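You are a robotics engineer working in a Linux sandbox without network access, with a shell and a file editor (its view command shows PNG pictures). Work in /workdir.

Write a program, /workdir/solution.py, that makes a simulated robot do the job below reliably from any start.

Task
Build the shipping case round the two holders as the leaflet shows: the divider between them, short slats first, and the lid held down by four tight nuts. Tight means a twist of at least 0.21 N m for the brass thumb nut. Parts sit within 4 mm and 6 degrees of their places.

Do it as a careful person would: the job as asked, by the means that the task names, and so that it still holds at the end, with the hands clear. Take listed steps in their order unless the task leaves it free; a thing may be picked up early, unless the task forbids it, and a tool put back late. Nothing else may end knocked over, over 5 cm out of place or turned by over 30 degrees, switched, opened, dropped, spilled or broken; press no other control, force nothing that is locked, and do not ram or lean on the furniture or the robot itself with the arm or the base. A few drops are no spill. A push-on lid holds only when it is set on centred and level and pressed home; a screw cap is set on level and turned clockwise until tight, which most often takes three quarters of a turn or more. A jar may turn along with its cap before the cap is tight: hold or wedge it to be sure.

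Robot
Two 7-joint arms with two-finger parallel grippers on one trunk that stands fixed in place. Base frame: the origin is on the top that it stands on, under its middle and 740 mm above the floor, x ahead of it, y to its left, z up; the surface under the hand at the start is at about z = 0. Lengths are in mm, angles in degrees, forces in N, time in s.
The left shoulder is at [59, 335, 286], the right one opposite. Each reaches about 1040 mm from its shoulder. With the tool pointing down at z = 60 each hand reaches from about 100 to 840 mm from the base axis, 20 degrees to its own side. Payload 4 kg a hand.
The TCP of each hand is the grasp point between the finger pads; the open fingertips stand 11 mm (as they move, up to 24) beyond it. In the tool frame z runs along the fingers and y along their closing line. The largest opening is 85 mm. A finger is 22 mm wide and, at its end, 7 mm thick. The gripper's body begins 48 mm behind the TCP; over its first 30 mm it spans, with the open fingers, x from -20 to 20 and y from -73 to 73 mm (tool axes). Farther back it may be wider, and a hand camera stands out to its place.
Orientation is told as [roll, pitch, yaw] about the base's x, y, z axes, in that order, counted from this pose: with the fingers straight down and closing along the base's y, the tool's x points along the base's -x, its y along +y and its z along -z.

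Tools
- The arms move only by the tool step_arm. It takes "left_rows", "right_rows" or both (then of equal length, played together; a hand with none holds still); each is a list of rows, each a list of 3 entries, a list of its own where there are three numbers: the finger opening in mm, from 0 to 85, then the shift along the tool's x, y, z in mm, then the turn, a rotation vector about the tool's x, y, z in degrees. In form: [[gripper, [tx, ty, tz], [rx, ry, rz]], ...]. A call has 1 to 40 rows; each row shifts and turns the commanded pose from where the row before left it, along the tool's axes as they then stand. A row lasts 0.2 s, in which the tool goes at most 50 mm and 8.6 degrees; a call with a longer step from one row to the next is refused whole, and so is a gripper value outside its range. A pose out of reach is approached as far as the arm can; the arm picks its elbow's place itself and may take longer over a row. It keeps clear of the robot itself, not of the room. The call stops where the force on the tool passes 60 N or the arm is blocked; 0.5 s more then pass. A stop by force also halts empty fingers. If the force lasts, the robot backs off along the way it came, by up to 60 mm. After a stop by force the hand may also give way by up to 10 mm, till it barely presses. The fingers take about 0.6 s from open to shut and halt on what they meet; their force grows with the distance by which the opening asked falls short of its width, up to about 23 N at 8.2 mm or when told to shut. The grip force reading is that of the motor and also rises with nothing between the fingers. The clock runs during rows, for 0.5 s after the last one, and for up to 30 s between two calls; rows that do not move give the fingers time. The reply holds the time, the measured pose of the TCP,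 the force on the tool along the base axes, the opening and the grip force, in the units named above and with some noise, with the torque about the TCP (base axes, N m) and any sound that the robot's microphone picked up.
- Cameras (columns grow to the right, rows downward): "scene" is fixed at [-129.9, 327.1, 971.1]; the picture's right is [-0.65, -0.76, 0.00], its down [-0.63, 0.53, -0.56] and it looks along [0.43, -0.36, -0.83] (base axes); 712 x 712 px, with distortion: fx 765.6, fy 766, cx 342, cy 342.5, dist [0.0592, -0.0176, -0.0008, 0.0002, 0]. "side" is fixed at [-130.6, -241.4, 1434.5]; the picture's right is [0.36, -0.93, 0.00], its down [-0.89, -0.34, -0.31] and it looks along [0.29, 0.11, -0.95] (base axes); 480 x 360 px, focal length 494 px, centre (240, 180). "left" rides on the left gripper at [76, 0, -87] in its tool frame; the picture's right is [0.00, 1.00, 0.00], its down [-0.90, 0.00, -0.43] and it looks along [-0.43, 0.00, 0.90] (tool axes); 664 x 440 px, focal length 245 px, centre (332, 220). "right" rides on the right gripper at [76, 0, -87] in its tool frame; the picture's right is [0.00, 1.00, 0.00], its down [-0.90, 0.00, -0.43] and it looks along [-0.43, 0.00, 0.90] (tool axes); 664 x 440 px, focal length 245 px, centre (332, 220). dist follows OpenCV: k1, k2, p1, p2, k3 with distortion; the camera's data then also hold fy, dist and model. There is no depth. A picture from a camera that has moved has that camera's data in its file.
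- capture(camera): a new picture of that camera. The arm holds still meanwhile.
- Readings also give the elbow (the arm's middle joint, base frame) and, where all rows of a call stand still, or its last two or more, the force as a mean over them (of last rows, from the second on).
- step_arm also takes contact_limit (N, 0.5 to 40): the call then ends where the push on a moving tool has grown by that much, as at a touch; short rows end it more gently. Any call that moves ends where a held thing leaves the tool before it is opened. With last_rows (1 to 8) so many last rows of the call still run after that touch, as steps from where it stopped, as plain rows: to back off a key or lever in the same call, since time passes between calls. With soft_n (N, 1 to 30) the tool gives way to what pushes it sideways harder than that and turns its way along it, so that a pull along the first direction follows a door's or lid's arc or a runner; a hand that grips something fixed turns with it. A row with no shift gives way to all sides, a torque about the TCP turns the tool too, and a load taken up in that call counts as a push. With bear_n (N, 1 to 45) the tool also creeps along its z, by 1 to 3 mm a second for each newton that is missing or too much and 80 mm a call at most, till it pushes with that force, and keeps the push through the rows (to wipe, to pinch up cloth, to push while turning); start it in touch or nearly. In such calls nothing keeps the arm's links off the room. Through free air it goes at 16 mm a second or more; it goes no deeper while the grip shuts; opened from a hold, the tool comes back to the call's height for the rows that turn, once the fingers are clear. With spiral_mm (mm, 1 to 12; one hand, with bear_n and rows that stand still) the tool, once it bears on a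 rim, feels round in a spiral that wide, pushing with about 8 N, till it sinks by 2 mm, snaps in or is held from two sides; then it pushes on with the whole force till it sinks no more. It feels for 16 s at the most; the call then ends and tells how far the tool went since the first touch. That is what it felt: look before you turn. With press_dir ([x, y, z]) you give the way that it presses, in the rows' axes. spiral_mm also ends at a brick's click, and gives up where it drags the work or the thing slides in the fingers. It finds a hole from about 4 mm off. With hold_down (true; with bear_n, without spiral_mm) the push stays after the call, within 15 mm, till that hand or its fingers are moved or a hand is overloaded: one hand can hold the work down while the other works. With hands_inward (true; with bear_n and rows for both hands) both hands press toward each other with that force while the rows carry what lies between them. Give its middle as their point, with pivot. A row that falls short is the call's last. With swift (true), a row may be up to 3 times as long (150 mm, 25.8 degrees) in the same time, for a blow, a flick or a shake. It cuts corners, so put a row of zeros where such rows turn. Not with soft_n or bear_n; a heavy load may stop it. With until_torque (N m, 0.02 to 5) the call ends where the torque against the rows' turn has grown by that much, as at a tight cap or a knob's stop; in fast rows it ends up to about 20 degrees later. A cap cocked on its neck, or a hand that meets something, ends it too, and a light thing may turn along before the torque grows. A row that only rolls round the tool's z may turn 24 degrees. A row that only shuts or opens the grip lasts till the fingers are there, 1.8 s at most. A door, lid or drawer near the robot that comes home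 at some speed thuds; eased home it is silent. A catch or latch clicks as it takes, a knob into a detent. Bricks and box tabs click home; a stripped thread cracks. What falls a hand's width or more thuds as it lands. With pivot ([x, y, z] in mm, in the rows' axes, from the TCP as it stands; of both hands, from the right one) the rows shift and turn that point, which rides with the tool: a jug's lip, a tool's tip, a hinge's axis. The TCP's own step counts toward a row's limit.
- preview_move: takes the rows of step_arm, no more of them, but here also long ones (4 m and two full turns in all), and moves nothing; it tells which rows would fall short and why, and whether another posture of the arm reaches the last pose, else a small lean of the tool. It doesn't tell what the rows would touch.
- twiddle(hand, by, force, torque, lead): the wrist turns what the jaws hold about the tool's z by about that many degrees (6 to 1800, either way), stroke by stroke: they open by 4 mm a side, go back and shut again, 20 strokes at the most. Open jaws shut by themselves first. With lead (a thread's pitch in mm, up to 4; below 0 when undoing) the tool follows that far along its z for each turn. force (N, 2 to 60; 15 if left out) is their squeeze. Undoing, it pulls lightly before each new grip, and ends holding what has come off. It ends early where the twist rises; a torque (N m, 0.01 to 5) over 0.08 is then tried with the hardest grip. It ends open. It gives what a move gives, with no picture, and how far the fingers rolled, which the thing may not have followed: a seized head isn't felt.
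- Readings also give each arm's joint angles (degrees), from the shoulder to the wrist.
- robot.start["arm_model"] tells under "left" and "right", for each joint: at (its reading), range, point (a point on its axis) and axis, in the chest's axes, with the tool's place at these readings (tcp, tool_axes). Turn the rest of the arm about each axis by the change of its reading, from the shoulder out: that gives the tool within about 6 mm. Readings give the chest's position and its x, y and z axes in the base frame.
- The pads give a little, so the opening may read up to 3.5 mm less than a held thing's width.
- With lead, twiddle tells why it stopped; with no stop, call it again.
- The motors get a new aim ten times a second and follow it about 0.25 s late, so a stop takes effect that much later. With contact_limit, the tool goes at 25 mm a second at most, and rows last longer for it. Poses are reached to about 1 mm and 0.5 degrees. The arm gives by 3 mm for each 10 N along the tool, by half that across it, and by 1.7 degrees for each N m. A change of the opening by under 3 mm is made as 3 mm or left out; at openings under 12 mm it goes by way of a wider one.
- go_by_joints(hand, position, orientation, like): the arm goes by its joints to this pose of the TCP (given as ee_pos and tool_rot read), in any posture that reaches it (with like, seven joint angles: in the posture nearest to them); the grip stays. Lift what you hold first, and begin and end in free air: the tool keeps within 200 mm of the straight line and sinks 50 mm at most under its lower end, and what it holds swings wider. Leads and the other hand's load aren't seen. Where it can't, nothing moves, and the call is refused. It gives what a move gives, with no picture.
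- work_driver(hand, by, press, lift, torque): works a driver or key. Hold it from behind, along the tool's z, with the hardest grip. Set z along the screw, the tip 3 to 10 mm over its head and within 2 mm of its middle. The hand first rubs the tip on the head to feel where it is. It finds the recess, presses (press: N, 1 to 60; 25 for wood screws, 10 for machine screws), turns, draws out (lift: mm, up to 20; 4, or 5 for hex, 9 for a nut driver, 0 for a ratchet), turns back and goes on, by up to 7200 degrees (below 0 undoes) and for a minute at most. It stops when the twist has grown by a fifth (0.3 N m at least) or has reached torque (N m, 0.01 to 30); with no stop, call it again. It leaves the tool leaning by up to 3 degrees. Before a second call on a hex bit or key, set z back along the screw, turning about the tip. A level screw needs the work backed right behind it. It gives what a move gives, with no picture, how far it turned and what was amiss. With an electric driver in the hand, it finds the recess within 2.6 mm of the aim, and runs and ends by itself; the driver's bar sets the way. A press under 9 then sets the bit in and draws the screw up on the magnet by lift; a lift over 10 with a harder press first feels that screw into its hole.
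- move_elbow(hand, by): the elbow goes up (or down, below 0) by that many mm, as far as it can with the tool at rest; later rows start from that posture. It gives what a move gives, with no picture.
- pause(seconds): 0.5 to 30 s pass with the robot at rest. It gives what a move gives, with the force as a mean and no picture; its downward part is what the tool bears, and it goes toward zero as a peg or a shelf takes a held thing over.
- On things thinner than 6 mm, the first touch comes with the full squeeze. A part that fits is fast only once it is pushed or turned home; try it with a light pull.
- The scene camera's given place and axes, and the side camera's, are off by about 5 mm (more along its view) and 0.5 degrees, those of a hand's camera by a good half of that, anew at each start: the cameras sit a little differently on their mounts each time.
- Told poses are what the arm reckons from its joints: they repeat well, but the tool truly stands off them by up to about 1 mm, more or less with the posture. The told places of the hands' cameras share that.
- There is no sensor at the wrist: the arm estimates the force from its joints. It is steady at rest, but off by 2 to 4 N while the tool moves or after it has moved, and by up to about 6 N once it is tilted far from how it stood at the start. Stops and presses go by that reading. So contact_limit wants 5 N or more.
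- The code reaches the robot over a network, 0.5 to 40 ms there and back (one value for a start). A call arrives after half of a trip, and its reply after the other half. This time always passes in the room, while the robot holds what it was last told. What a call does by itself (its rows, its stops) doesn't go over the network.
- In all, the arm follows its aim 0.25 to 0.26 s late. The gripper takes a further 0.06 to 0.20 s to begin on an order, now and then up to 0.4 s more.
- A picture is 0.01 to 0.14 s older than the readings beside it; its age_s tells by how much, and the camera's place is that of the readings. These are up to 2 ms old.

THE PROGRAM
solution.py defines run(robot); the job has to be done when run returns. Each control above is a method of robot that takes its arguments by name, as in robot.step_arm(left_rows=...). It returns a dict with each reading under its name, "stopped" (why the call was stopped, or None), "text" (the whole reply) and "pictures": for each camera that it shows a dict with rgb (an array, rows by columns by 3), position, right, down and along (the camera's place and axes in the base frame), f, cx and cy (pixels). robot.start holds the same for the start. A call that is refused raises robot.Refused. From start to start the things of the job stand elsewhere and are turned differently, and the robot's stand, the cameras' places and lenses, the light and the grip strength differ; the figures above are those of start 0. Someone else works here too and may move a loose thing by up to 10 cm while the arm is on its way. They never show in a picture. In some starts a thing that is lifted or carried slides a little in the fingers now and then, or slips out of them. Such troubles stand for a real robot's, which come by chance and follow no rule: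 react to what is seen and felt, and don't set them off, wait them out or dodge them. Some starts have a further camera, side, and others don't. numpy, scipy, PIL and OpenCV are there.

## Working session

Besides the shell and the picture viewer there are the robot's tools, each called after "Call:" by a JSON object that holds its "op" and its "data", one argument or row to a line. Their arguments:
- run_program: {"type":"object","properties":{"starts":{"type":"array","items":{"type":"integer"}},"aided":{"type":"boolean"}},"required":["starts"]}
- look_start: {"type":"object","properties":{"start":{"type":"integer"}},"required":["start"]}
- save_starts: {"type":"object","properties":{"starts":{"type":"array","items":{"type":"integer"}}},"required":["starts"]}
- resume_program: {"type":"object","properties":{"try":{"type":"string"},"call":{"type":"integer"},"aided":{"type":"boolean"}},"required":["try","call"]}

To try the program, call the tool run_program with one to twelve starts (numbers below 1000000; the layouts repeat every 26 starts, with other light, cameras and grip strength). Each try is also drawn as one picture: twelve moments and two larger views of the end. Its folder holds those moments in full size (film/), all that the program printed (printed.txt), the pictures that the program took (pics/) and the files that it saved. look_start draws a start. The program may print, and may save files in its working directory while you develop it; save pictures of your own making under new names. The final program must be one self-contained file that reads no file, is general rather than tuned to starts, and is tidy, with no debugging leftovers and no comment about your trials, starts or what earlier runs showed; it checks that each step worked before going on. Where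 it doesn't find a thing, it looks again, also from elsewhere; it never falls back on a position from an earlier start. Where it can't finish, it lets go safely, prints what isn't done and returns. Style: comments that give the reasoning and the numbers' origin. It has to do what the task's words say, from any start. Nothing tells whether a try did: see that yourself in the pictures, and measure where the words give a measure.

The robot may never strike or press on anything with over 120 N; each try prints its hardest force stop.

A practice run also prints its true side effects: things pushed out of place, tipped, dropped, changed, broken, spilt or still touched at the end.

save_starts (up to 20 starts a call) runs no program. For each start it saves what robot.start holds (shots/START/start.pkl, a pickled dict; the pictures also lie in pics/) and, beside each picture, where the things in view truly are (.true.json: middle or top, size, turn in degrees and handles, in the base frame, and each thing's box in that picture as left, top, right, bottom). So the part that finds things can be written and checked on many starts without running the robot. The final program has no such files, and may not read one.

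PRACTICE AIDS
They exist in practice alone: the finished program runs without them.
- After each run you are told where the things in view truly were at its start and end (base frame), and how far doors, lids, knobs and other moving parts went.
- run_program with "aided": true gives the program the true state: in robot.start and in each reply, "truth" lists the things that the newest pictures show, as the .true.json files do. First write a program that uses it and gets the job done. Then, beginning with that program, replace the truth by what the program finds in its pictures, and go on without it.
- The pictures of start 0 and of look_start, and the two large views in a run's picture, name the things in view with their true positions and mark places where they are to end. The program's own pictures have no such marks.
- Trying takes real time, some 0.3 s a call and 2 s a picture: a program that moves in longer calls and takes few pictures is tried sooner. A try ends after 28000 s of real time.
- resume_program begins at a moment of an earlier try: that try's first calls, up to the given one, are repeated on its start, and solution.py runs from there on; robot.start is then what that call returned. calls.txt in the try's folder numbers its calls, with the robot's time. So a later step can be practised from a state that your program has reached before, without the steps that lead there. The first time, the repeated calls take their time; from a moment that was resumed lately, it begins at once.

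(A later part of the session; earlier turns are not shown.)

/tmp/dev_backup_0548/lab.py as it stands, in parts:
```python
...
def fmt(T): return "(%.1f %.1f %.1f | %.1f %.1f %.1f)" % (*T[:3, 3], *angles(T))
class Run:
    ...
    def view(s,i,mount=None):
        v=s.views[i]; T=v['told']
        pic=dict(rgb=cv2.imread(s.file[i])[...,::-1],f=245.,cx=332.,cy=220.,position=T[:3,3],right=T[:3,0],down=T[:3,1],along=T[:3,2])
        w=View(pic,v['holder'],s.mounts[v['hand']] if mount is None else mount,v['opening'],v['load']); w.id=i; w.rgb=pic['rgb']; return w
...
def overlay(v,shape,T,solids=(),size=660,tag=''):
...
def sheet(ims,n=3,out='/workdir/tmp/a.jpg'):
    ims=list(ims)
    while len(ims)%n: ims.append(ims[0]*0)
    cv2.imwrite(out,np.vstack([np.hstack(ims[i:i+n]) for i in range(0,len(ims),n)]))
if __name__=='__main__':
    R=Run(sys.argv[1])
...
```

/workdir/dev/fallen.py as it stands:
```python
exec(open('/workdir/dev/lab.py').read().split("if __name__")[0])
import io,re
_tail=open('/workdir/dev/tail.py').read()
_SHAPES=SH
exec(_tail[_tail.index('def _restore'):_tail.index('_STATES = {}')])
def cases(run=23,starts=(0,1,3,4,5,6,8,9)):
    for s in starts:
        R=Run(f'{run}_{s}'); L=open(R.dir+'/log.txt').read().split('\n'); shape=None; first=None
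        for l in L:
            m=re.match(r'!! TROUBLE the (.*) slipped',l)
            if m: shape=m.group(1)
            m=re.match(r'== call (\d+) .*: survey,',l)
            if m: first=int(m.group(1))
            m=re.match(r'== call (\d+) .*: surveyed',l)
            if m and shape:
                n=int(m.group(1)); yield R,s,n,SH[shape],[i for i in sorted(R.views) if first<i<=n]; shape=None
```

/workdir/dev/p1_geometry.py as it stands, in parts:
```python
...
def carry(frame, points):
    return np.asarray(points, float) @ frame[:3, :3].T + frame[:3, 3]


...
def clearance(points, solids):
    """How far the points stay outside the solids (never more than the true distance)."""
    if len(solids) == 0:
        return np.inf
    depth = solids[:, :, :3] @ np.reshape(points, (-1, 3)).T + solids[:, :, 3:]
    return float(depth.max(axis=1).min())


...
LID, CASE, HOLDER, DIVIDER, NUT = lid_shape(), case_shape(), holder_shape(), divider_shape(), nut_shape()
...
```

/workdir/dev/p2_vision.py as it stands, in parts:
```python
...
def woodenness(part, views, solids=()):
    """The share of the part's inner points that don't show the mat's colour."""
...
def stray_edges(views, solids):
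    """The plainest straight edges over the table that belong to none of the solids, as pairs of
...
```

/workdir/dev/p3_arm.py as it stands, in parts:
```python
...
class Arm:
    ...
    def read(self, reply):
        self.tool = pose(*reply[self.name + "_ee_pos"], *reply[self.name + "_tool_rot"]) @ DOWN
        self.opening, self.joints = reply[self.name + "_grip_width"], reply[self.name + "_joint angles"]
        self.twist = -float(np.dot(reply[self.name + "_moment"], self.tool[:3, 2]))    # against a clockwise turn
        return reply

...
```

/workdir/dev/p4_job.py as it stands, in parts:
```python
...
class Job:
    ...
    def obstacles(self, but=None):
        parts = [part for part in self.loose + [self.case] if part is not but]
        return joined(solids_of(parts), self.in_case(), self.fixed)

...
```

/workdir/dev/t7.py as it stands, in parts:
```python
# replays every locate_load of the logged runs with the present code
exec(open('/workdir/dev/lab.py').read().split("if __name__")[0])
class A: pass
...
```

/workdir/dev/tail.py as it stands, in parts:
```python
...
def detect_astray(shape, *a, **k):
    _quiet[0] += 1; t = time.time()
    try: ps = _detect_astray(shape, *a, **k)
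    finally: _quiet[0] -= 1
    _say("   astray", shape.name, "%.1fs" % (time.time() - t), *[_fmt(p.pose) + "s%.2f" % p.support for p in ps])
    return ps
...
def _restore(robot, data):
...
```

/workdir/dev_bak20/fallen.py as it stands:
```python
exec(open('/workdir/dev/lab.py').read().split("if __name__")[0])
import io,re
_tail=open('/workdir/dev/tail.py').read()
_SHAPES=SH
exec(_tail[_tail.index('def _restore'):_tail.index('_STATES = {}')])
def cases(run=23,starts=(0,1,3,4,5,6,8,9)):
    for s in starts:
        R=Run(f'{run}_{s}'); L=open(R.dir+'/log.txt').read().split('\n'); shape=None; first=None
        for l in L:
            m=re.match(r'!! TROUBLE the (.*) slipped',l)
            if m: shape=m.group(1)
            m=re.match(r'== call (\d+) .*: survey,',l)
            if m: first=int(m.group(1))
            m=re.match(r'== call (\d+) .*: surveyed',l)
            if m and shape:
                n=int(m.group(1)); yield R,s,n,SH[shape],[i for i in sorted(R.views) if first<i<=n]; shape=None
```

Call:
{"op": "run_program", "data": {
  "starts": [0,1,4,5]
}}

```text
start 0: the program ran to its end; ended at 592 s after 328 calls; force stops 0; side effects: none; picture: runs/024_start0/film.png
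truly, at the start (base frame, mm): case floor middle [405.0, -110.0, 99.0], turned -90.0 degrees; short slat middle [205.0, -292.0, 14.0], turned -1.0 degrees; short slat middle [253.0, -347.0, 14.0], turned -5.0 degrees; long slat middle [268.0, 67.0, 14.0], turned 3.0 degrees; long slat middle [286.0, 114.0, 14.0], turned 4.0 degrees; short slat middle [203.0, -402.0, 14.0], turned 2.0 degrees; short slat middle [236.0, -457.0, 14.0], turned 0.0 degrees; long slat middle [287.0, 173.0, 14.0], turned 3.0 degrees; long slat middle [267.0, 223.0, 14.0], turned -5.0 degrees; short slat middle [251.0, -497.0, 14.0], turned -3.0 degrees; short slat middle [219.0, -556.0, 14.0], turned 4.0 degrees; long slat middle [286.0, 276.0, 14.0], turned 3.0 degrees; long slat middle [319.0, 362.0, 14.0], turned 21.0 degrees; waxed holder middle [407.0, -343.0, 79.0], turned -84.0 degrees; waxed holder middle [484.0, -476.0, 79.0], turned -85.0 degrees; card divider middle [467.0, 181.0, 76.0], turned -104.0 degrees
truly, at the end (base frame, mm): case floor middle [403.0, -108.0, 99.0], turned -91.0 degrees; short slat middle [405.0, -5.0, 26.0], turned 178.0 degrees; short slat middle [525.0, -151.0, 75.0], turned -175.0 degrees; long slat middle [268.0, 67.0, 14.0], turned 3.0 degrees; long slat middle [286.0, 114.0, 14.0], turned 4.0 degrees; short slat middle [203.0, -451.0, 9.0], turned 5.0 degrees; short slat middle [236.0, -474.0, 14.0], turned 6.0 degrees; long slat middle [287.0, 173.0, 14.0], turned 3.0 degrees; long slat middle [267.0, 223.0, 14.0], turned -5.0 degrees; short slat middle [251.0, -499.0, 14.0], turned -1.0 degrees; short slat middle [402.0, -212.0, 26.0], turned -1.0 degrees; long slat middle [343.0, -107.0, 53.0], turned 89.0 degrees; long slat middle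 [465.0, -110.0, 53.0], turned 89.0 degrees; waxed holder middle [405.0, -62.0, 91.0], turned -91.0 degrees; waxed holder middle [403.0, -155.0, 91.0], turned -91.0 degrees; card divider middle [402.0, -108.0, 82.0], turned 179.0 degrees
Looking again: the holder slipped out of the fingers.
Looking again: the short slat slipped out of the fingers.
Looking again: the short slat slipped out of the fingers.
Looking again: the long slat slipped out of the fingers.
Looking again: the fingers met something on the way to the short slat.
end: real 841 s, robot 592 s, 328 calls, 17 steps left

start 1: the program ran to its end; ended at 573 s after 319 calls; force stops 0; side effects: cr holder1 was dropped, not set down; cr long3 was dropped, not set down; cr long0 was dropped, not set down; picture: runs/024_start1/film.png
truly, at the start (base frame, mm): case floor middle [398.0, 6.0, 99.0], turned -87.0 degrees; short slat middle [204.0, -176.0, 14.0], turned -19.0 degrees; short slat middle [248.0, -253.0, 14.0], turned 1.0 degrees; long slat middle [225.0, 176.0, 14.0], turned -2.0 degrees; long slat middle [275.0, 230.0, 14.0], turned -3.0 degrees; short slat middle [238.0, -294.0, 14.0], turned 4.0 degrees; short slat middle [218.0, -345.0, 14.0], turned -1.0 degrees; long slat middle [306.0, 272.0, 14.0], turned -1.0 degrees; long slat middle [272.0, 323.0, 14.0], turned 0.0 degrees; short slat middle [213.0, -386.0, 14.0], turned 0.0 degrees; short slat middle [197.0, -449.0, 14.0], turned -13.0 degrees; long slat middle [282.0, 372.0, 14.0], turned 0.0 degrees; long slat middle [204.0, 421.0, 14.0], turned 5.0 degrees; waxed holder middle [407.0, -243.0, 79.0], turned -76.0 degrees; waxed holder middle [532.0, -362.0, 79.0], turned -93.0 degrees; card divider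 middle [468.0, 262.0, 76.0], turned -87.0 degrees
truly, at the end (base frame, mm): case floor middle [398.0, 6.0, 99.0], turned -87.0 degrees; short slat middle [394.0, 110.0, 26.0], turned -177.0 degrees; short slat middle [403.0, -97.0, 26.0], turned 3.0 degrees; long slat middle [336.0, 4.0, 53.0], turned 93.0 degrees; long slat middle [275.0, 230.0, 14.0], turned -3.0 degrees; short slat middle [238.0, -294.0, 14.0], turned 4.0 degrees; short slat middle [218.0, -345.0, 14.0], turned -1.0 degrees; long slat middle [306.0, 272.0, 14.0], turned -1.0 degrees; long slat middle [459.0, 9.0, 53.0], turned 93.0 degrees; short slat middle [213.0, -386.0, 14.0], turned 0.0 degrees; short slat middle [197.0, -449.0, 14.0], turned -13.0 degrees; long slat middle [282.0, 372.0, 14.0], turned 0.0 degrees; long slat middle [204.0, 421.0, 14.0], turned 5.0 degrees; waxed holder middle [401.0, -40.0, 91.0], turned -87.0 degrees; waxed holder middle [396.0, 52.0, 91.0], turned -87.0 degrees; card divider middle [398.0, 7.0, 82.0], turned -177.0 degrees
Looking again: the holder slipped out of the fingers.
Looking again: the short slat slipped out of the fingers.
Looking again: the long slat slipped out of the fingers.
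end: real 793 s, robot 573 s, 319 calls, 17 steps left

start 4: the program ran to its end; ended at 673 s after 364 calls; force stops 0; side effects: cr long1 was dropped, not set down; cr long4 was dropped, not set down; cr long2 was dropped, not set down; picture: runs/024_start4/film.png
truly, at the start (base frame, mm): case floor middle [405.0, -60.0, 99.0], turned -90.0 degrees; short slat middle [241.0, -255.0, 14.0], turned 3.0 degrees; short slat middle [206.0, -301.0, 14.0], turned 2.0 degrees; long slat middle [263.0, 86.0, 14.0], turned -1.0 degrees; long slat middle [297.0, 155.0, 14.0], turned -12.0 degrees; short slat middle [207.0, -345.0, 14.0], turned 4.0 degrees; short slat middle [252.0, -392.0, 14.0], turned 0.0 degrees; long slat middle [300.0, 223.0, 14.0], turned 0.0 degrees; long slat middle [239.0, 276.0, 14.0], turned -2.0 degrees; short slat middle [236.0, -429.0, 14.0], turned 3.0 degrees; short slat middle [194.0, -496.0, 14.0], turned -12.0 degrees; long slat middle [272.0, 328.0, 14.0], turned -1.0 degrees; long slat middle [330.0, 406.0, 14.0], turned -5.0 degrees; waxed holder middle [408.0, -236.0, 79.0], turned -88.0 degrees; waxed holder middle [401.0, -405.0, 79.0], turned -105.0 degrees; card divider middle [515.0, 220.0, 76.0], turned -65.0 degrees
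truly, at the end (base frame, mm): case floor middle [405.0, -58.0, 99.0], turned -90.0 degrees; short slat middle [405.0, 45.0, 26.0], turned -180.0 degrees; short slat middle [406.0, -162.0, 26.0], turned 0.0 degrees; long slat middle [263.0, 86.0, 14.0], turned -1.0 degrees; long slat middle [467.0, -58.0, 53.0], turned 90.0 degrees; short slat middle [207.0, -345.0, 14.0], turned 4.0 degrees; short slat middle [252.0, -392.0, 14.0], turned 0.0 degrees; long slat middle [301.0, 224.0, 14.0], turned 0.0 degrees; long slat middle [239.0, 276.0, 14.0], turned -2.0 degrees; short slat middle [236.0, -429.0, 14.0], turned 3.0 degrees; short slat middle [194.0, -496.0, 14.0], turned -12.0 degrees; long slat middle [344.0, -57.0, 53.0], turned 90.0 degrees; long slat middle [330.0, 406.0, 14.0], turned -5.0 degrees; waxed holder middle [405.0, -12.0, 91.0], turned -90.0 degrees; waxed holder middle [405.0, -106.0, 91.0], turned -90.0 degrees; card divider middle [406.0, -58.0, 82.0], turned 0.0 degrees
Looking again: the holder slipped out of the fingers.
Looking again: the short slat slipped out of the fingers.
Looking again: the long slat slipped out of the fingers.
Looking again: the long slat slipped out of the fingers.
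end: real 932 s, robot 673 s, 364 calls, 17 steps left

start 5: the program ran to its end; ended at 489 s after 214 calls; force stops 0; side effects: none; picture: runs/024_start5/film.png
truly, at the start (base frame, mm): case floor middle [405.0, -10.0, 99.0], turned -90.0 degrees; short slat middle [222.0, -173.0, 14.0], turned 12.0 degrees; short slat middle [251.0, -258.0, 14.0], turned 1.0 degrees; long slat middle [307.0, 177.0, 14.0], turned -1.0 degrees; long slat middle [290.0, 224.0, 14.0], turned -6.0 degrees; short slat middle [245.0, -302.0, 14.0], turned -1.0 degrees; short slat middle [225.0, -344.0, 14.0], turned 5.0 degrees; long slat middle [259.0, 277.0, 14.0], turned -1.0 degrees; long slat middle [313.0, 323.0, 14.0], turned 1.0 degrees; short slat middle [268.0, -400.0, 14.0], turned -3.0 degrees; short slat middle [205.0, -471.0, 14.0], turned 1.0 degrees; long slat middle [247.0, 364.0, 14.0], turned -3.0 degrees; long slat middle [289.0, 439.0, 14.0], turned -2.0 degrees; waxed holder middle [412.0, -218.0, 79.0], turned -17.0 degrees; waxed holder middle [506.0, -378.0, 79.0], turned -90.0 degrees; card divider middle [479.0, 255.0, 76.0], turned -111.0 degrees
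truly, at the end (base frame, mm): case floor middle [405.0, -10.0, 99.0], turned -90.0 degrees; short slat middle [222.0, -173.0, 14.0], turned 12.0 degrees; short slat middle [251.0, -258.0, 14.0], turned 1.0 degrees; long slat middle [307.0, 177.0, 14.0], turned -1.0 degrees; long slat middle [290.0, 224.0, 14.0], turned -6.0 degrees; short slat middle [245.0, -302.0, 14.0], turned -1.0 degrees; short slat middle [225.0, -344.0, 14.0], turned 5.0 degrees; long slat middle [259.0, 277.0, 14.0], turned -1.0 degrees; long slat middle [313.0, 323.0, 14.0], turned 1.0 degrees; short slat middle [268.0, -400.0, 14.0], turned -3.0 degrees; short slat middle [205.0, -471.0, 14.0], turned 1.0 degrees; long slat middle [247.0, 364.0, 14.0], turned -3.0 degrees; long slat middle [289.0, 439.0, 14.0], turned -2.0 degrees; waxed holder middle [404.0, 36.0, 91.0], turned -89.0 degrees; waxed holder middle [586.0, -307.0, 43.0], turned -34.0 degrees; card divider middle [405.0, -10.0, 82.0], turned -180.0 degrees
Looking again: the holder slipped out of the fingers.
Looking again: no holder can be had.
Looking again: no holder can be had.
Looking again: no holder can be had.
Looking again: no holder can be had.
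Looking again: no holder can be had.
Looking again: no holder can be had.
end: real 770 s, robot 489 s, 214 calls, 22 steps left
```

```bash
cd /workdir && for s in 0 1 4 5; do echo "=== $s"; grep -E "TROUBLE|astray|plan|~~ drop|in_place|hand_over|REFUSED" runs/024_start$s/log.txt | cut -c1-220; done
```

```text
=== 0
   plan 0.1s cost 1.7 left  (467.0 180.5 6.0 | -0.1 0.0 76.1) tool (466.8 180.6 144.0 | -0.1 0.0 76.1) w6 o26 
   plan 0.2s cost 1.0 right  (408.0 -342.2 0.0 | 0.2 -0.2 6.4) tool (403.5 -307.4 140.2 | 3.6 0.2 -173.6) w8 o28 
~~ dropping near (403.4 -307.3 298.9 | 3.8 -0.0 -173.7)
!! TROUBLE the holder slipped out of the fingers
   astray holder 14.8s (427.7 -340.0 31.8 | 82.2 3.7 -136.9)s0.59
   plan 2.7s cost 3.2 right ASTRAY (427.7 -340.0 31.8 | 82.2 3.7 -136.9) tool (390.3 -301.2 43.6 | 3.8 7.8 -46.4) w77 o85 MEET (420.0 -89.3 310.9 | 0.0 43.2 -90.0)(420.0 0.0 340.0 | 50.6 0.0 180.0)
== call 95 real 311s: hand_over, 23 steps left, next holder
   plan 0.1s cost 0.9 right  (484.4 -475.1 0.3 | 0.0 -0.2 5.2) tool (487.1 -510.7 140.3 | -3.8 0.2 -174.8) w8 o28 
   plan 0.3s cost 1.1 right  (252.8 -347.4 0.2 | 0.1 0.2 175.0) tool (257.4 -347.7 29.9 | -0.1 19.8 -5.0) w18 o38 
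~~ dropping near (468.8 -142.2 255.7 | -0.1 19.7 -2.8)
!! TROUBLE the short slat slipped out of the fingers
   astray short slat 2.8s
   plan 0.3s cost 1.6 right  (205.7 -292.5 0.4 | 0.2 0.2 179.3) tool (211.8 -292.4 30.2 | -0.2 26.8 -0.9) w18 o38 
   plan 0.3s cost 1.9 right  (203.5 -402.3 0.2 | -0.0 -0.2 2.3) tool (209.6 -402.0 29.9 | -0.1 26.8 2.3) w18 o38 
~~ dropping near (210.1 -402.6 189.9 | -0.3 26.9 1.9)
!! TROUBLE the short slat slipped out of the fingers
   astray short slat 3.4s (201.8 -438.3 9.0 | -90.0 0.3 -174.2)s0.94
   plan 1.1s cost 2.0 right  (219.6 -556.4 0.1 | -0.2 -0.2 4.2) tool (219.5 -556.4 27.5 | 0.2 0.2 -175.8) w18 o38 
   plan 0.5s cost 0.8 left  (318.9 361.5 0.2 | -0.1 -0.0 21.1) tool (323.2 363.2 29.9 | -0.1 20.0 21.1) w18 o38 
   plan 0.4s cost 0.8 left  (285.9 275.4 0.2 | 0.1 -0.1 3.0) tool (290.5 275.6 29.9 | 0.1 19.9 3.0) w18 o38 
~~ dropping near (341.2 -101.4 237.8 | 0.0 20.0 88.9)
!! TROUBLE the long slat slipped out of the fingers
   astray short slat 3.0s
   astray long slat 3.4s
   in_place long slat True
   plan 1.3s cost 5.9 right  (251.6 -499.5 -0.0 | -0.4 0.1 179.6) tool (289.1 -500.0 29.4 | 0.5 33.9 -0.2) w18 o24 
!! TROUBLE the fingers met something on the way to the short slat
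=== 1
   plan 0.0s cost 1.1 left  (468.0 260.6 5.9 | -0.1 0.0 93.3) tool (467.7 260.6 143.9 | -0.1 0.0 93.3) w6 o26 
   plan 0.1s cost 1.2 right  (532.4 -360.7 -0.4 | -0.1 0.2 177.5) tool (533.6 -325.5 139.7 | 3.8 15.1 178.4) w8 o28 
~~ dropping near (533.5 -326.3 337.2 | 3.7 15.2 178.3)
!! TROUBLE the holder slipped out of the fingers
   astray holder 16.4s (546.3 -360.0 30.6 | 85.5 2.1 -172.1)s0.65
   plan 3.0s cost 3.2 right ASTRAY (546.3 -360.0 30.6 | 85.5 2.1 -172.1) tool (538.5 -306.1 39.4 | 2.1 4.5 -81.9) w77 o85 MEET (420.0 -89.3 310.9 | 0.0 43.2 -90.0)(420.0 0.0 340.0 | 50.6 0.0 180.0)
== call 96 real 290s: hand_over, 23 steps left, next holder
   plan 0.1s cost 0.8 right  (406.7 -241.5 -0.5 | 0.3 0.0 14.1) tool (415.5 -276.7 139.4 | -4.1 -0.0 -165.9) w8 o28 
   plan 0.3s cost 1.4 right  (204.4 -175.8 -0.4 | 0.1 0.2 160.8) tool (210.2 -177.7 29.4 | -0.1 26.8 -19.3) w18 o38 
~~ dropping near (211.3 -177.9 227.6 | -0.0 27.0 -19.1)
!! TROUBLE the short slat slipped out of the fingers
   astray short slat 3.2s (221.1 -129.3 8.6 | 89.1 -0.3 -14.2)s0.88
   plan 2.5s cost 4.2 right ASTRAY (221.1 -129.3 8.6 | 89.1 -0.3 -14.2) tool (277.9 -157.3 27.1 | -0.9 -0.3 -14.2) w27 o47 MEET (368.0 -46.5 327.2 | -41.6 13.4 -158.4)(420.0 0.0 340.0 | -46.7 0.2 6.8)
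== call 193 real 522s: hand_over, 21 steps left, next short slat
   plan 0.2s cost 1.4 right  (248.8 -253.1 0.0 | -0.0 -0.1 1.3) tool (253.4 -252.9 29.8 | -0.0 19.9 1.3) w18 o26 
   plan 0.4s cost 0.8 left  (225.0 175.9 -0.1 | -0.1 0.1 177.8) tool (229.6 175.7 29.6 | 0.1 19.9 -2.1) w18 o38 
~~ dropping near (230.0 174.8 248.0 | 0.1 19.7 -2.2)
!! TROUBLE the long slat slipped out of the fingers
   plan 0.3s cost 1.1 left  (272.4 323.1 -0.6 | 0.2 -0.1 -0.0) tool (277.0 323.0 29.1 | 0.2 19.9 0.1) w18 o38 
   plan 0.3s cost 0.9 left  (222.1 172.3 -0.7 | -0.1 0.1 177.6) tool (226.7 172.1 29.0 | 0.1 19.9 -2.3) w18 o38 
=== 4
   plan 0.1s cost 1.3 left  (516.1 219.4 6.0 | -0.2 0.0 114.9) tool (515.7 219.3 144.0 | -0.2 0.0 114.9) w6 o26 
   plan 0.1s cost 1.2 right  (406.9 -236.6 -1.2 | 0.1 0.0 2.3) tool (405.5 -201.1 138.8 | -3.7 0.0 2.3) w8 o28 
~~ dropping near (405.4 -201.2 299.9 | -3.9 -0.1 2.3)
!! TROUBLE the holder slipped out of the fingers
   astray holder 23.3s (411.9 -235.6 28.7 | 66.7 3.0 -171.8)s0.64
   plan 6.0s cost 3.4 right ASTRAY (411.9 -235.6 28.7 | 66.7 3.0 -171.8) tool (406.4 -204.7 48.1 | 3.1 8.3 -81.3) w73 o85 MEET (340.0 -100.3 291.6 | 0.0 32.3 -90.0)(340.0 0.0 340.0 | 46.5 0.0 180.0)
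== call 94 real 285s: hand_over, 23 steps left, next holder
   plan 0.1s cost 0.8 right  (400.2 -405.7 -1.0 | -0.0 0.1 165.0) tool (390.7 -440.1 139.0 | -3.8 0.1 165.0) w8 o28 
   plan 0.3s cost 1.4 right  (240.0 -256.5 -0.1 | -0.1 -0.2 3.0) tool (244.6 -256.2 29.6 | -0.1 19.8 3.0) w18 o31 
   plan 0.2s cost 1.9 right  (205.1 -302.6 0.0 | -0.1 -0.1 1.8) tool (211.2 -302.4 29.8 | -0.1 26.9 1.7) w18 o31 
~~ dropping near (328.3 -235.4 253.2 | -0.3 27.0 1.0)
!! TROUBLE the short slat slipped out of the fingers
   astray short slat 3.1s (329.5 -267.0 8.9 | 89.2 0.0 155.2)s0.89
   plan 2.7s cost 3.6 right ASTRAY (329.5 -267.0 8.9 | 89.2 0.0 155.2) tool (391.4 -281.0 27.1 | 0.8 -0.0 -24.8) w27 o47 MEET (392.0 -46.5 327.2 | 41.6 13.4 -21.6)(340.0 0.0 340.0 | 46.7 0.2 173.2)
== call 210 real 532s: hand_over, 20 steps left, next short slat
   plan 0.4s cost 0.9 left  (297.5 153.5 0.2 | -0.3 0.0 168.1) tool (302.0 152.4 29.9 | 0.3 20.0 -11.8) w18 o38 
~~ dropping near (301.5 153.4 188.9 | 0.1 19.6 -12.1)
!! TROUBLE the long slat slipped out of the fingers
   astray long slat 3.3s (292.6 102.1 8.5 | -88.4 -0.1 -4.3)s0.93
   plan 5.3s cost 5.6 left ASTRAY (292.6 102.1 8.5 | -88.4 -0.1 -4.3) tool (396.3 107.2 27.0 | 1.6 -0.1 -4.3) w27 o33 MEET (335.7 68.1 319.2 | 40.7 12.8 153.9)(420.0 0.0 340.0 | 47.7 0.5 -11.1)
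== call 278 real 719s: hand_over, 19 steps left, next long slat
   plan 0.3s cost 0.9 left  (300.3 222.0 -0.3 | -0.3 0.0 -179.9) tool (305.0 221.9 29.4 | 0.3 20.0 0.2) w18 o38 
~~ dropping near (304.0 222.3 227.3 | 0.1 20.0 0.2)
!! TROUBLE the long slat slipped out of the fingers
   plan 0.4s cost 1.0 left  (272.6 327.5 -0.2 | -0.1 0.0 179.2) tool (277.3 327.4 29.5 | 0.1 20.0 -0.7) w18 o38 
=== 5
   plan 0.1s cost 1.1 left  (479.4 254.6 6.4 | 0.1 -0.2 68.7) tool (479.4 254.2 144.4 | 0.1 -0.2 68.7) w6 o26 
   plan 0.1s cost 1.2 right  (506.7 -378.7 0.4 | 0.0 0.4 179.9) tool (505.9 -343.1 140.4 | 3.9 15.3 -179.1) w8 o28 
~~ dropping near (506.9 -343.5 299.4 | 3.6 15.3 -179.3)
!! TROUBLE the holder slipped out of the fingers
   astray holder 24.5s
   plan 0.1s cost 1.4 right  (411.3 -217.7 0.1 | 0.2 -0.2 73.3) tool (377.4 -208.1 140.2 | 3.8 15.2 -105.8) w8 o28 
!! TROUBLE no holder can be had
   astray holder 6.7s
!! TROUBLE no holder can be had
   astray holder 6.6s
   astray holder 6.8s
!! TROUBLE no holder can be had
   astray holder 6.7s
   astray holder 5.6s
!! TROUBLE no holder can be had
   astray holder 6.6s
   astray holder 6.7s
!! TROUBLE no holder can be had
   astray holder 5.7s
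   astray holder 6.5s
!! TROUBLE no holder can be had
```

View /workdir/runs/024_start0/film.png

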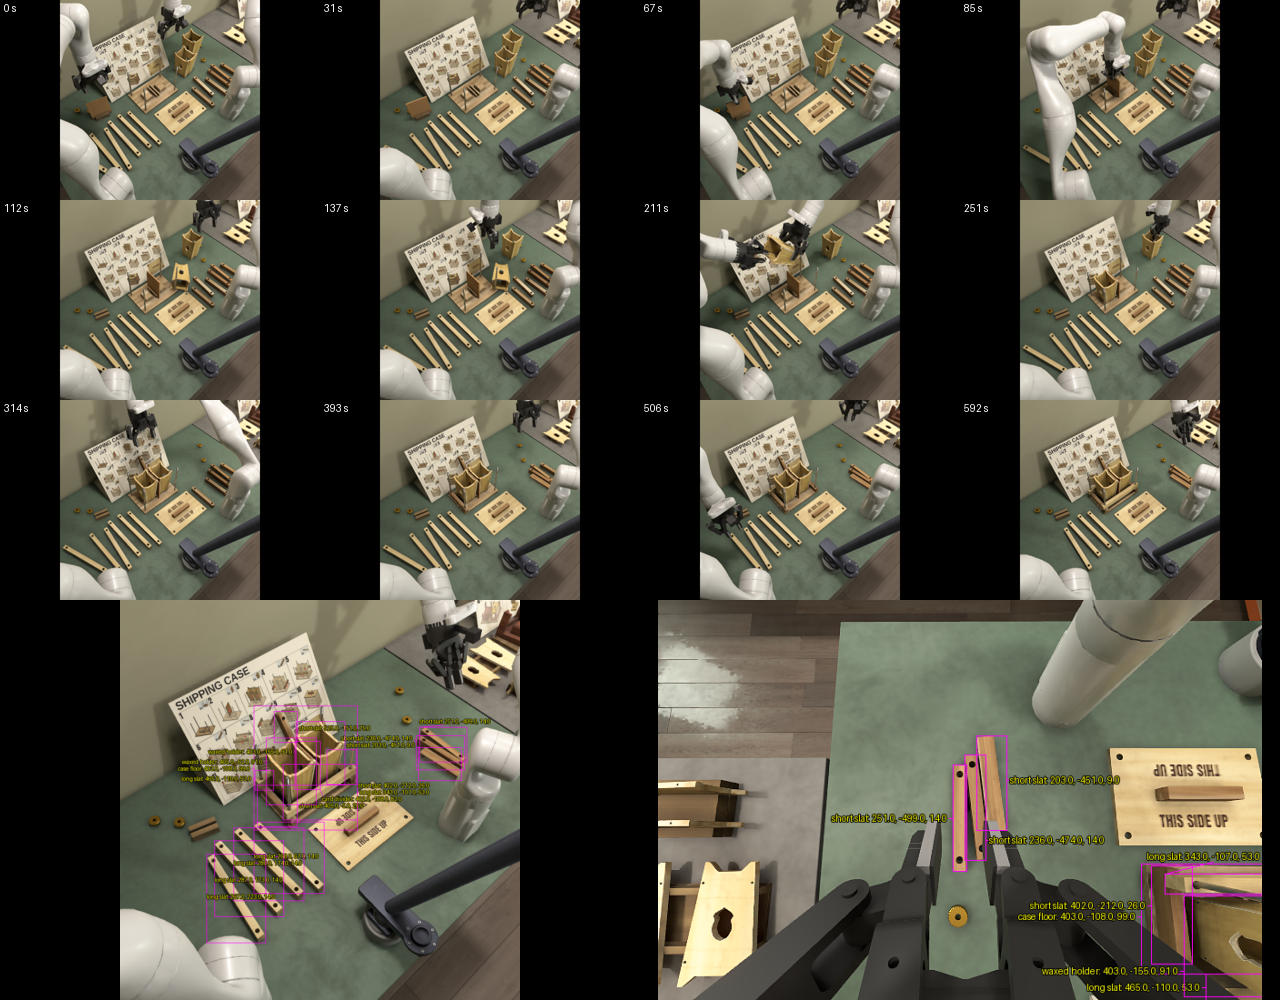

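```bash
cd /workdir && grep -nE "^== call" runs/024_start5/log.txt | cut -c1-80 | head -12; python3 - <<'EOF'
exec(open('/workdir/dev/lab.py').read().split("if __name__")[0])
R=Run('24_5'); ids=[i for i in sorted(R.views) if 55<i<95]; print(ids)
ims=[]
for i in ids[-12:]:
    im=cv2.imread(R.file[i]); cv2.putText(im,str(i),(5,25),0,.8,(0,0,255),2); ims.append(im)
sheet(ims,3)
EOF
```

```text
1:== call 0 real 0s: survey, 24 steps left, next divider
17:== call 13 real 42s: survey, 24 steps left, next divider
33:== call 26 real 92s: put_in, 24 steps left, next divider
44:== call 34 real 108s: insert, 24 steps left, next divider
69:== call 48 real 136s: put_in, 23 steps left, next holder
86:== call 59 real 158s: survey, 23 steps left, next holder
106:== call 83 real 237s: put_in, 23 steps left, next holder
117:== call 91 real 281s: insert, 23 steps left, next holder
144:== call 106 real 317s: put_in, 22 steps left, next holder
146:== call 106 real 317s: survey, 22 steps left, next holder
160:== call 118 real 351s: put_in, 22 steps left, next holder
162:== call 118 real 351s: survey, 22 steps left, next holder
[61, 63, 65, 67, 69, 71, 73, 75, 77, 79, 81, 83, 85, 87, 89, 92, 94]
```

View /workdir/tmp/a.jpg

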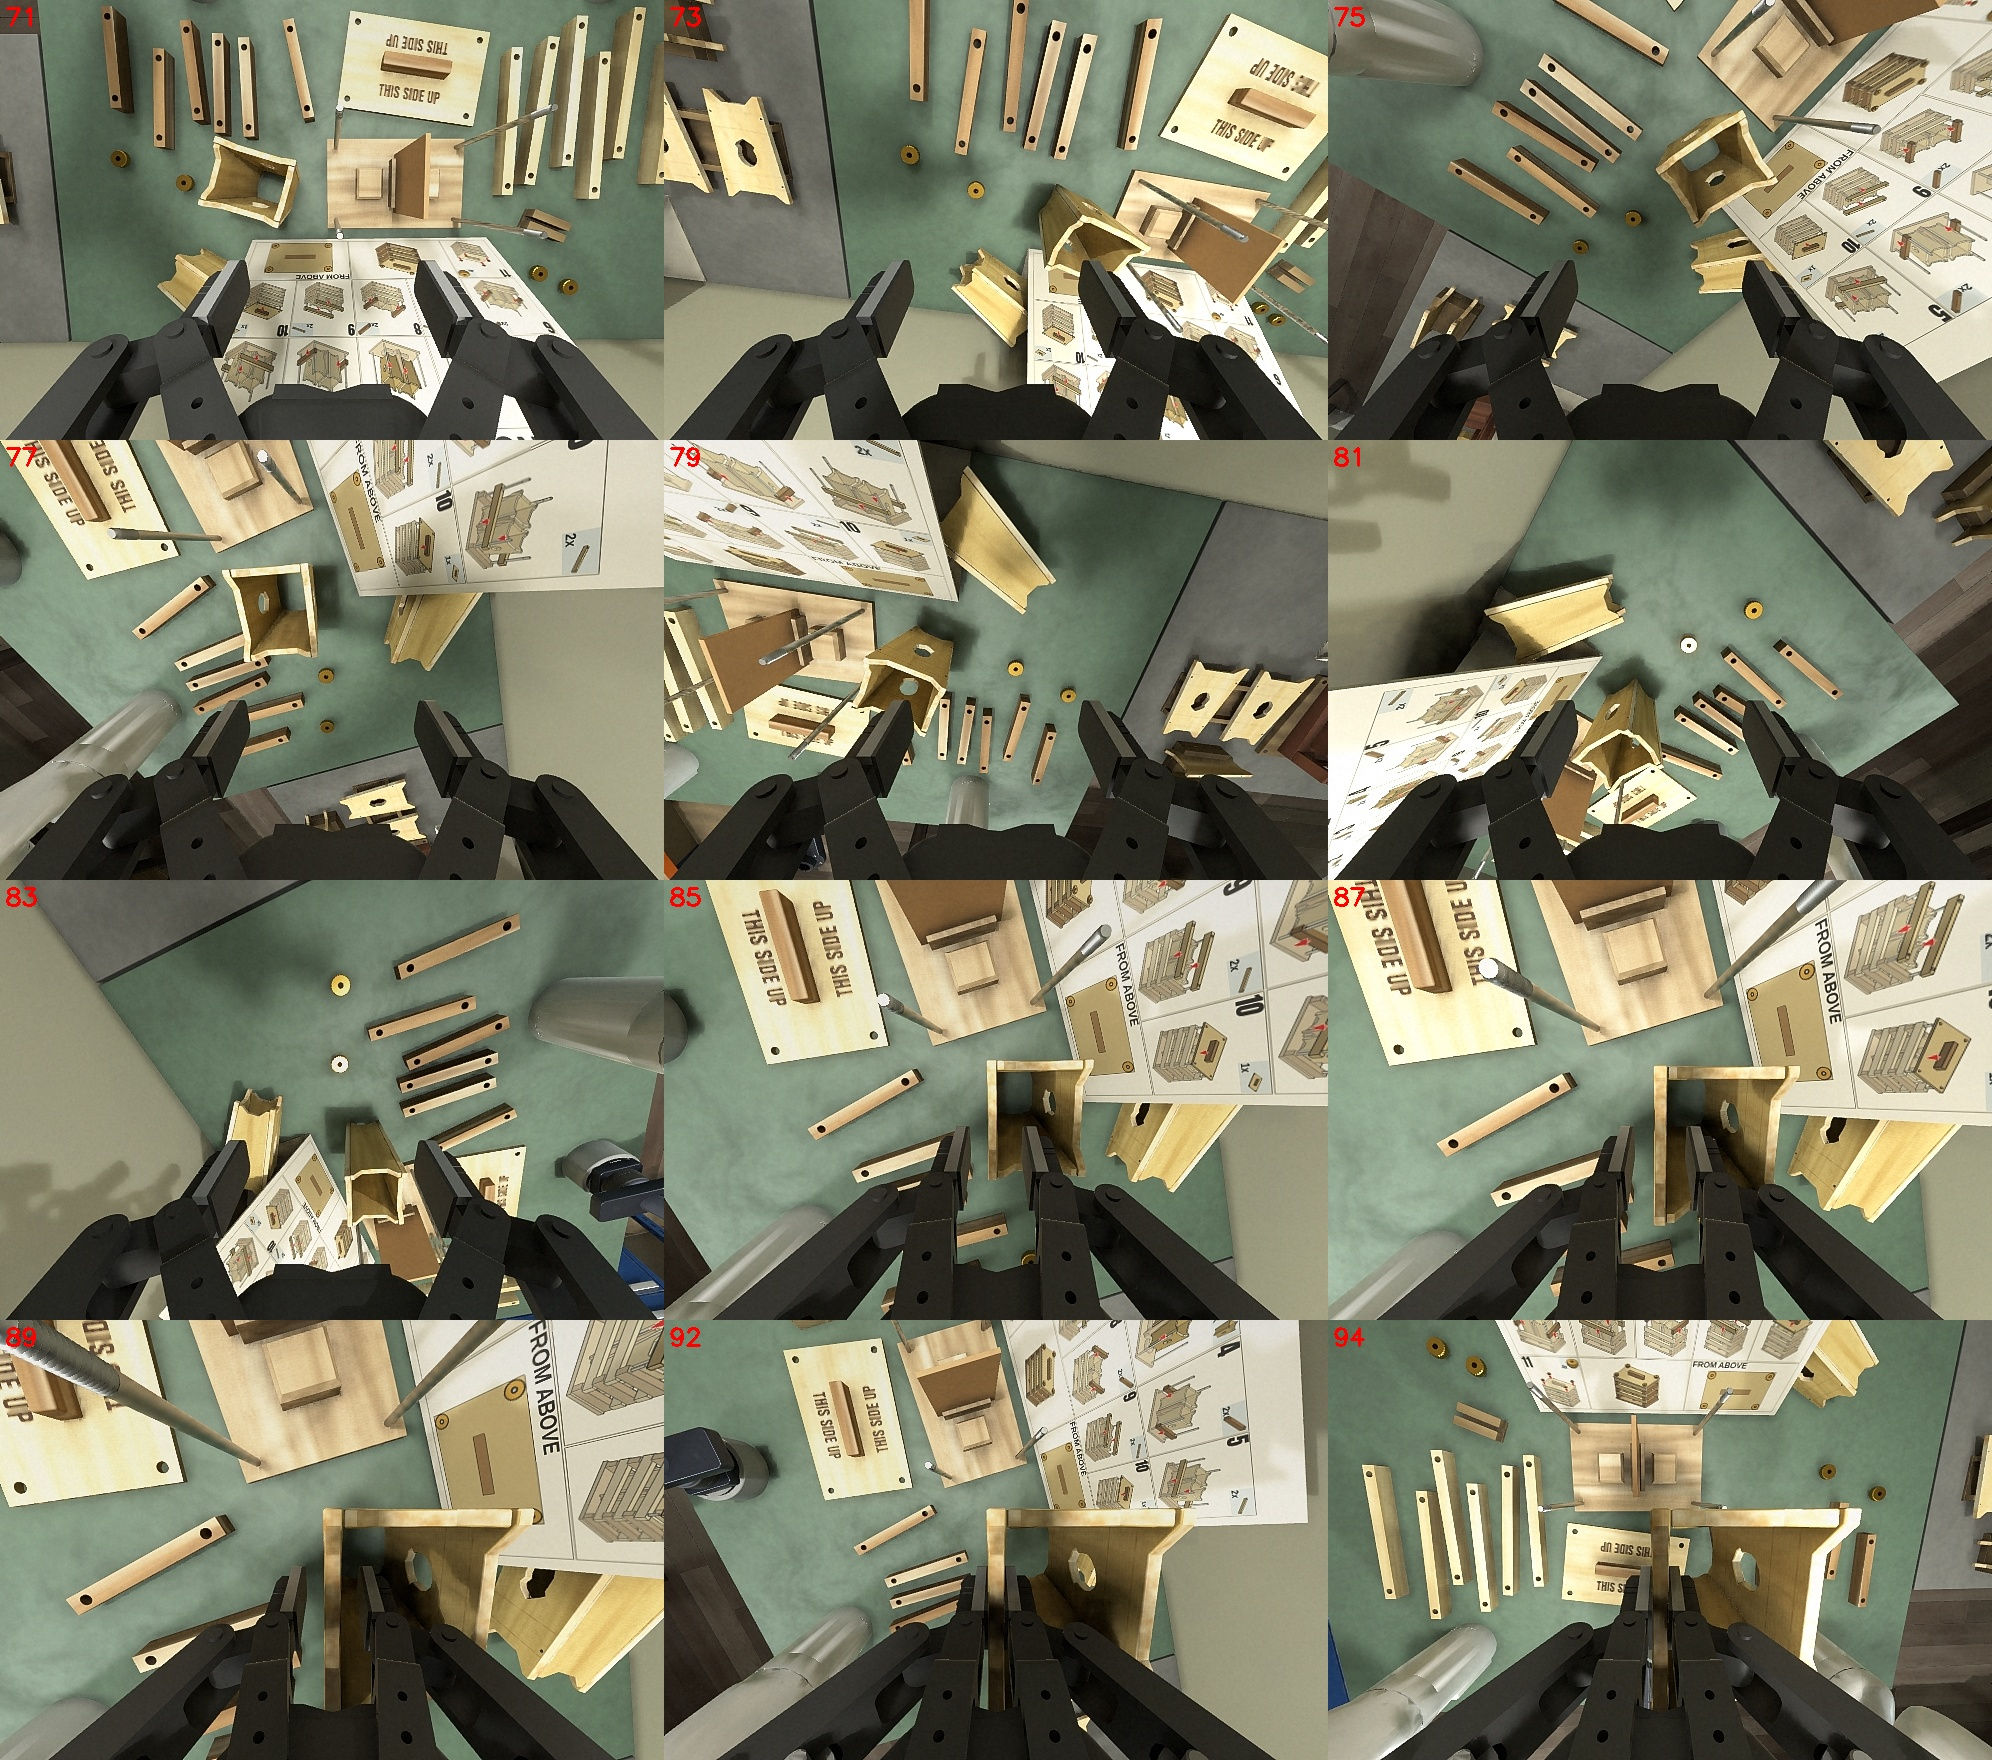

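```bash
cd /workdir && cat > tmp/x.py <<'EOF'
exec(open('/workdir/dev/fallen.py').read())
R=Run('24_5'); job=_restore(None,R.states[83]); views=[R.view(i) for i in sorted(R.views) if 59<i<=83]
solids=job.obstacles(); S=stray_edges(views,solids)
for k,e in enumerate(S):
    if np.linalg.norm(e.mean(0)-(586,-307,43))<110: print(k,e.ravel().round())
print(np.array([e.mean(0) for e in S]).round().astype(int).tolist())
_c=clearest
def clearest(fits,*a):
    global F; F=sorted(fits,key=lambda p:-p.support); return _c(fits,*a)
detect_astray(HOLDER,views,S,1,solids,.55)
for p in F[:6]: print(fmt(p.pose),p.support,woodenness(p,views,solids),clearance(carry(p.pose,HOLDER.inner),solids))
p=F[0]; sheet([overlay(v,HOLDER,p.pose,solids,400) for v in views],4)
EOF
python3 tmp/x.py
```

```text
15 [ 565. -394.   70.  644. -293.   93.]
23 [ 570. -265.   91.  517. -355.   72.]
24 [ 505. -263.    6.  547. -262.   79.]
42 [ 568. -393.   66.  662. -271.   98.]
52 [ 648. -288.   87.  573. -386.   64.]
64 [ 563. -385.   81.  640. -286.  104.]
65 [ 637. -292.   94.  570. -379.   72.]
84 [ 635. -291.   97.  569. -376.   77.]
[[246, -310, 33], [239, -318, 10], [268, -297, 33], [238, -318, 8], [247, -293, 32], [240, -317, 11], [251, -272, 6], [250, -295, 35], [242, -246, 17], [257, -273, 7], [249, -293, 31], [503, -144, 7], [261, -285, 60], [259, -273, 10], [238, -291, 15], [605, -344, 81], [268, -278, 75], [274, -300, 60], [252, -283, 54], [244, -295, 35], [230, -187, 33], [250, -284, 56], [225, -290, 9], [544, -310, 81], [526, -263, 42], [244, -319, 45], [255, -303, 45], [219, -191, 37], [230, -183, 48], [252, -284, 58], [262, -284, 62], [260, -279, 72], [251, -295, 37], [276, -281, 81], [279, -322, 51], [262, -332, 31], [253, -283, 55], [542, -173, 76], [254, -283, 51], [525, -119, 46], [277, -300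, 63], [229, -299, 56], [615, -332, 82], [250, -317, 39], [260, -320, 46], [265, -322, 50], [250, -312, 37], [247, -318, 49], [262, -277, 44], [289, -297, 33], [258, -301, 49], [239, -318, 8], [610, -337, 75], [198, -315, 6], [251, -279, 48], [269, -318, 70], [270, -315, 63], [253, -314, 64], [266, -320, 53], [273, -289, 41], [235, -246, 13], [271, -315, 64], [238, -310, 34], [272, -418, 15], [601, -335, 92], [603, -336, 83], [257, -315, 42], [270, -317, 73], [281, -301, 91], [250, -314, 60], [241, -360, 10], [247, -309, 37], [223, -332, 13], [238, -298, 50], [264, -333, 32], [226, -180, 43], [240, -318, 8], [257, -318, 70], [227, -187, 29], [259, -279, 49], [262, -276, 70], [245, -246, 17], [271, -388, 11], [251, -313, 60], [602, -333, 87], [270, -316, 75], [263, -282, 66], [251, -316, 54], [281, -321, 54], [253, -176, 38]]
(542.0 -373.6 34.8 | -0.0 -83.9 -124.3) 0.45058139534883723 1.0 16.10751007793806
(548.4 -361.4 38.9 | -5.9 -85.9 -118.2) 0.3958333333333333 1.0 10.431074567678479
(549.1 -361.2 39.3 | -5.5 -84.6 -117.0) 0.38652482269503546 1.0 12.263373121805671
(542.6 -371.1 36.5 | -0.5 84.7 54.6) 0.3643533123028391 1.0 14.593539519966612
(524.8 -190.9 44.4 | -58.8 74.9 29.1) 0.29698375870069604 0.8888888888888888 -2.246395553072375
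(537.8 -265.9 38.8 | 50.4 83.4 137.7) 0.2711598746081505 0.9259259259259259 -1.7050891186215154
```

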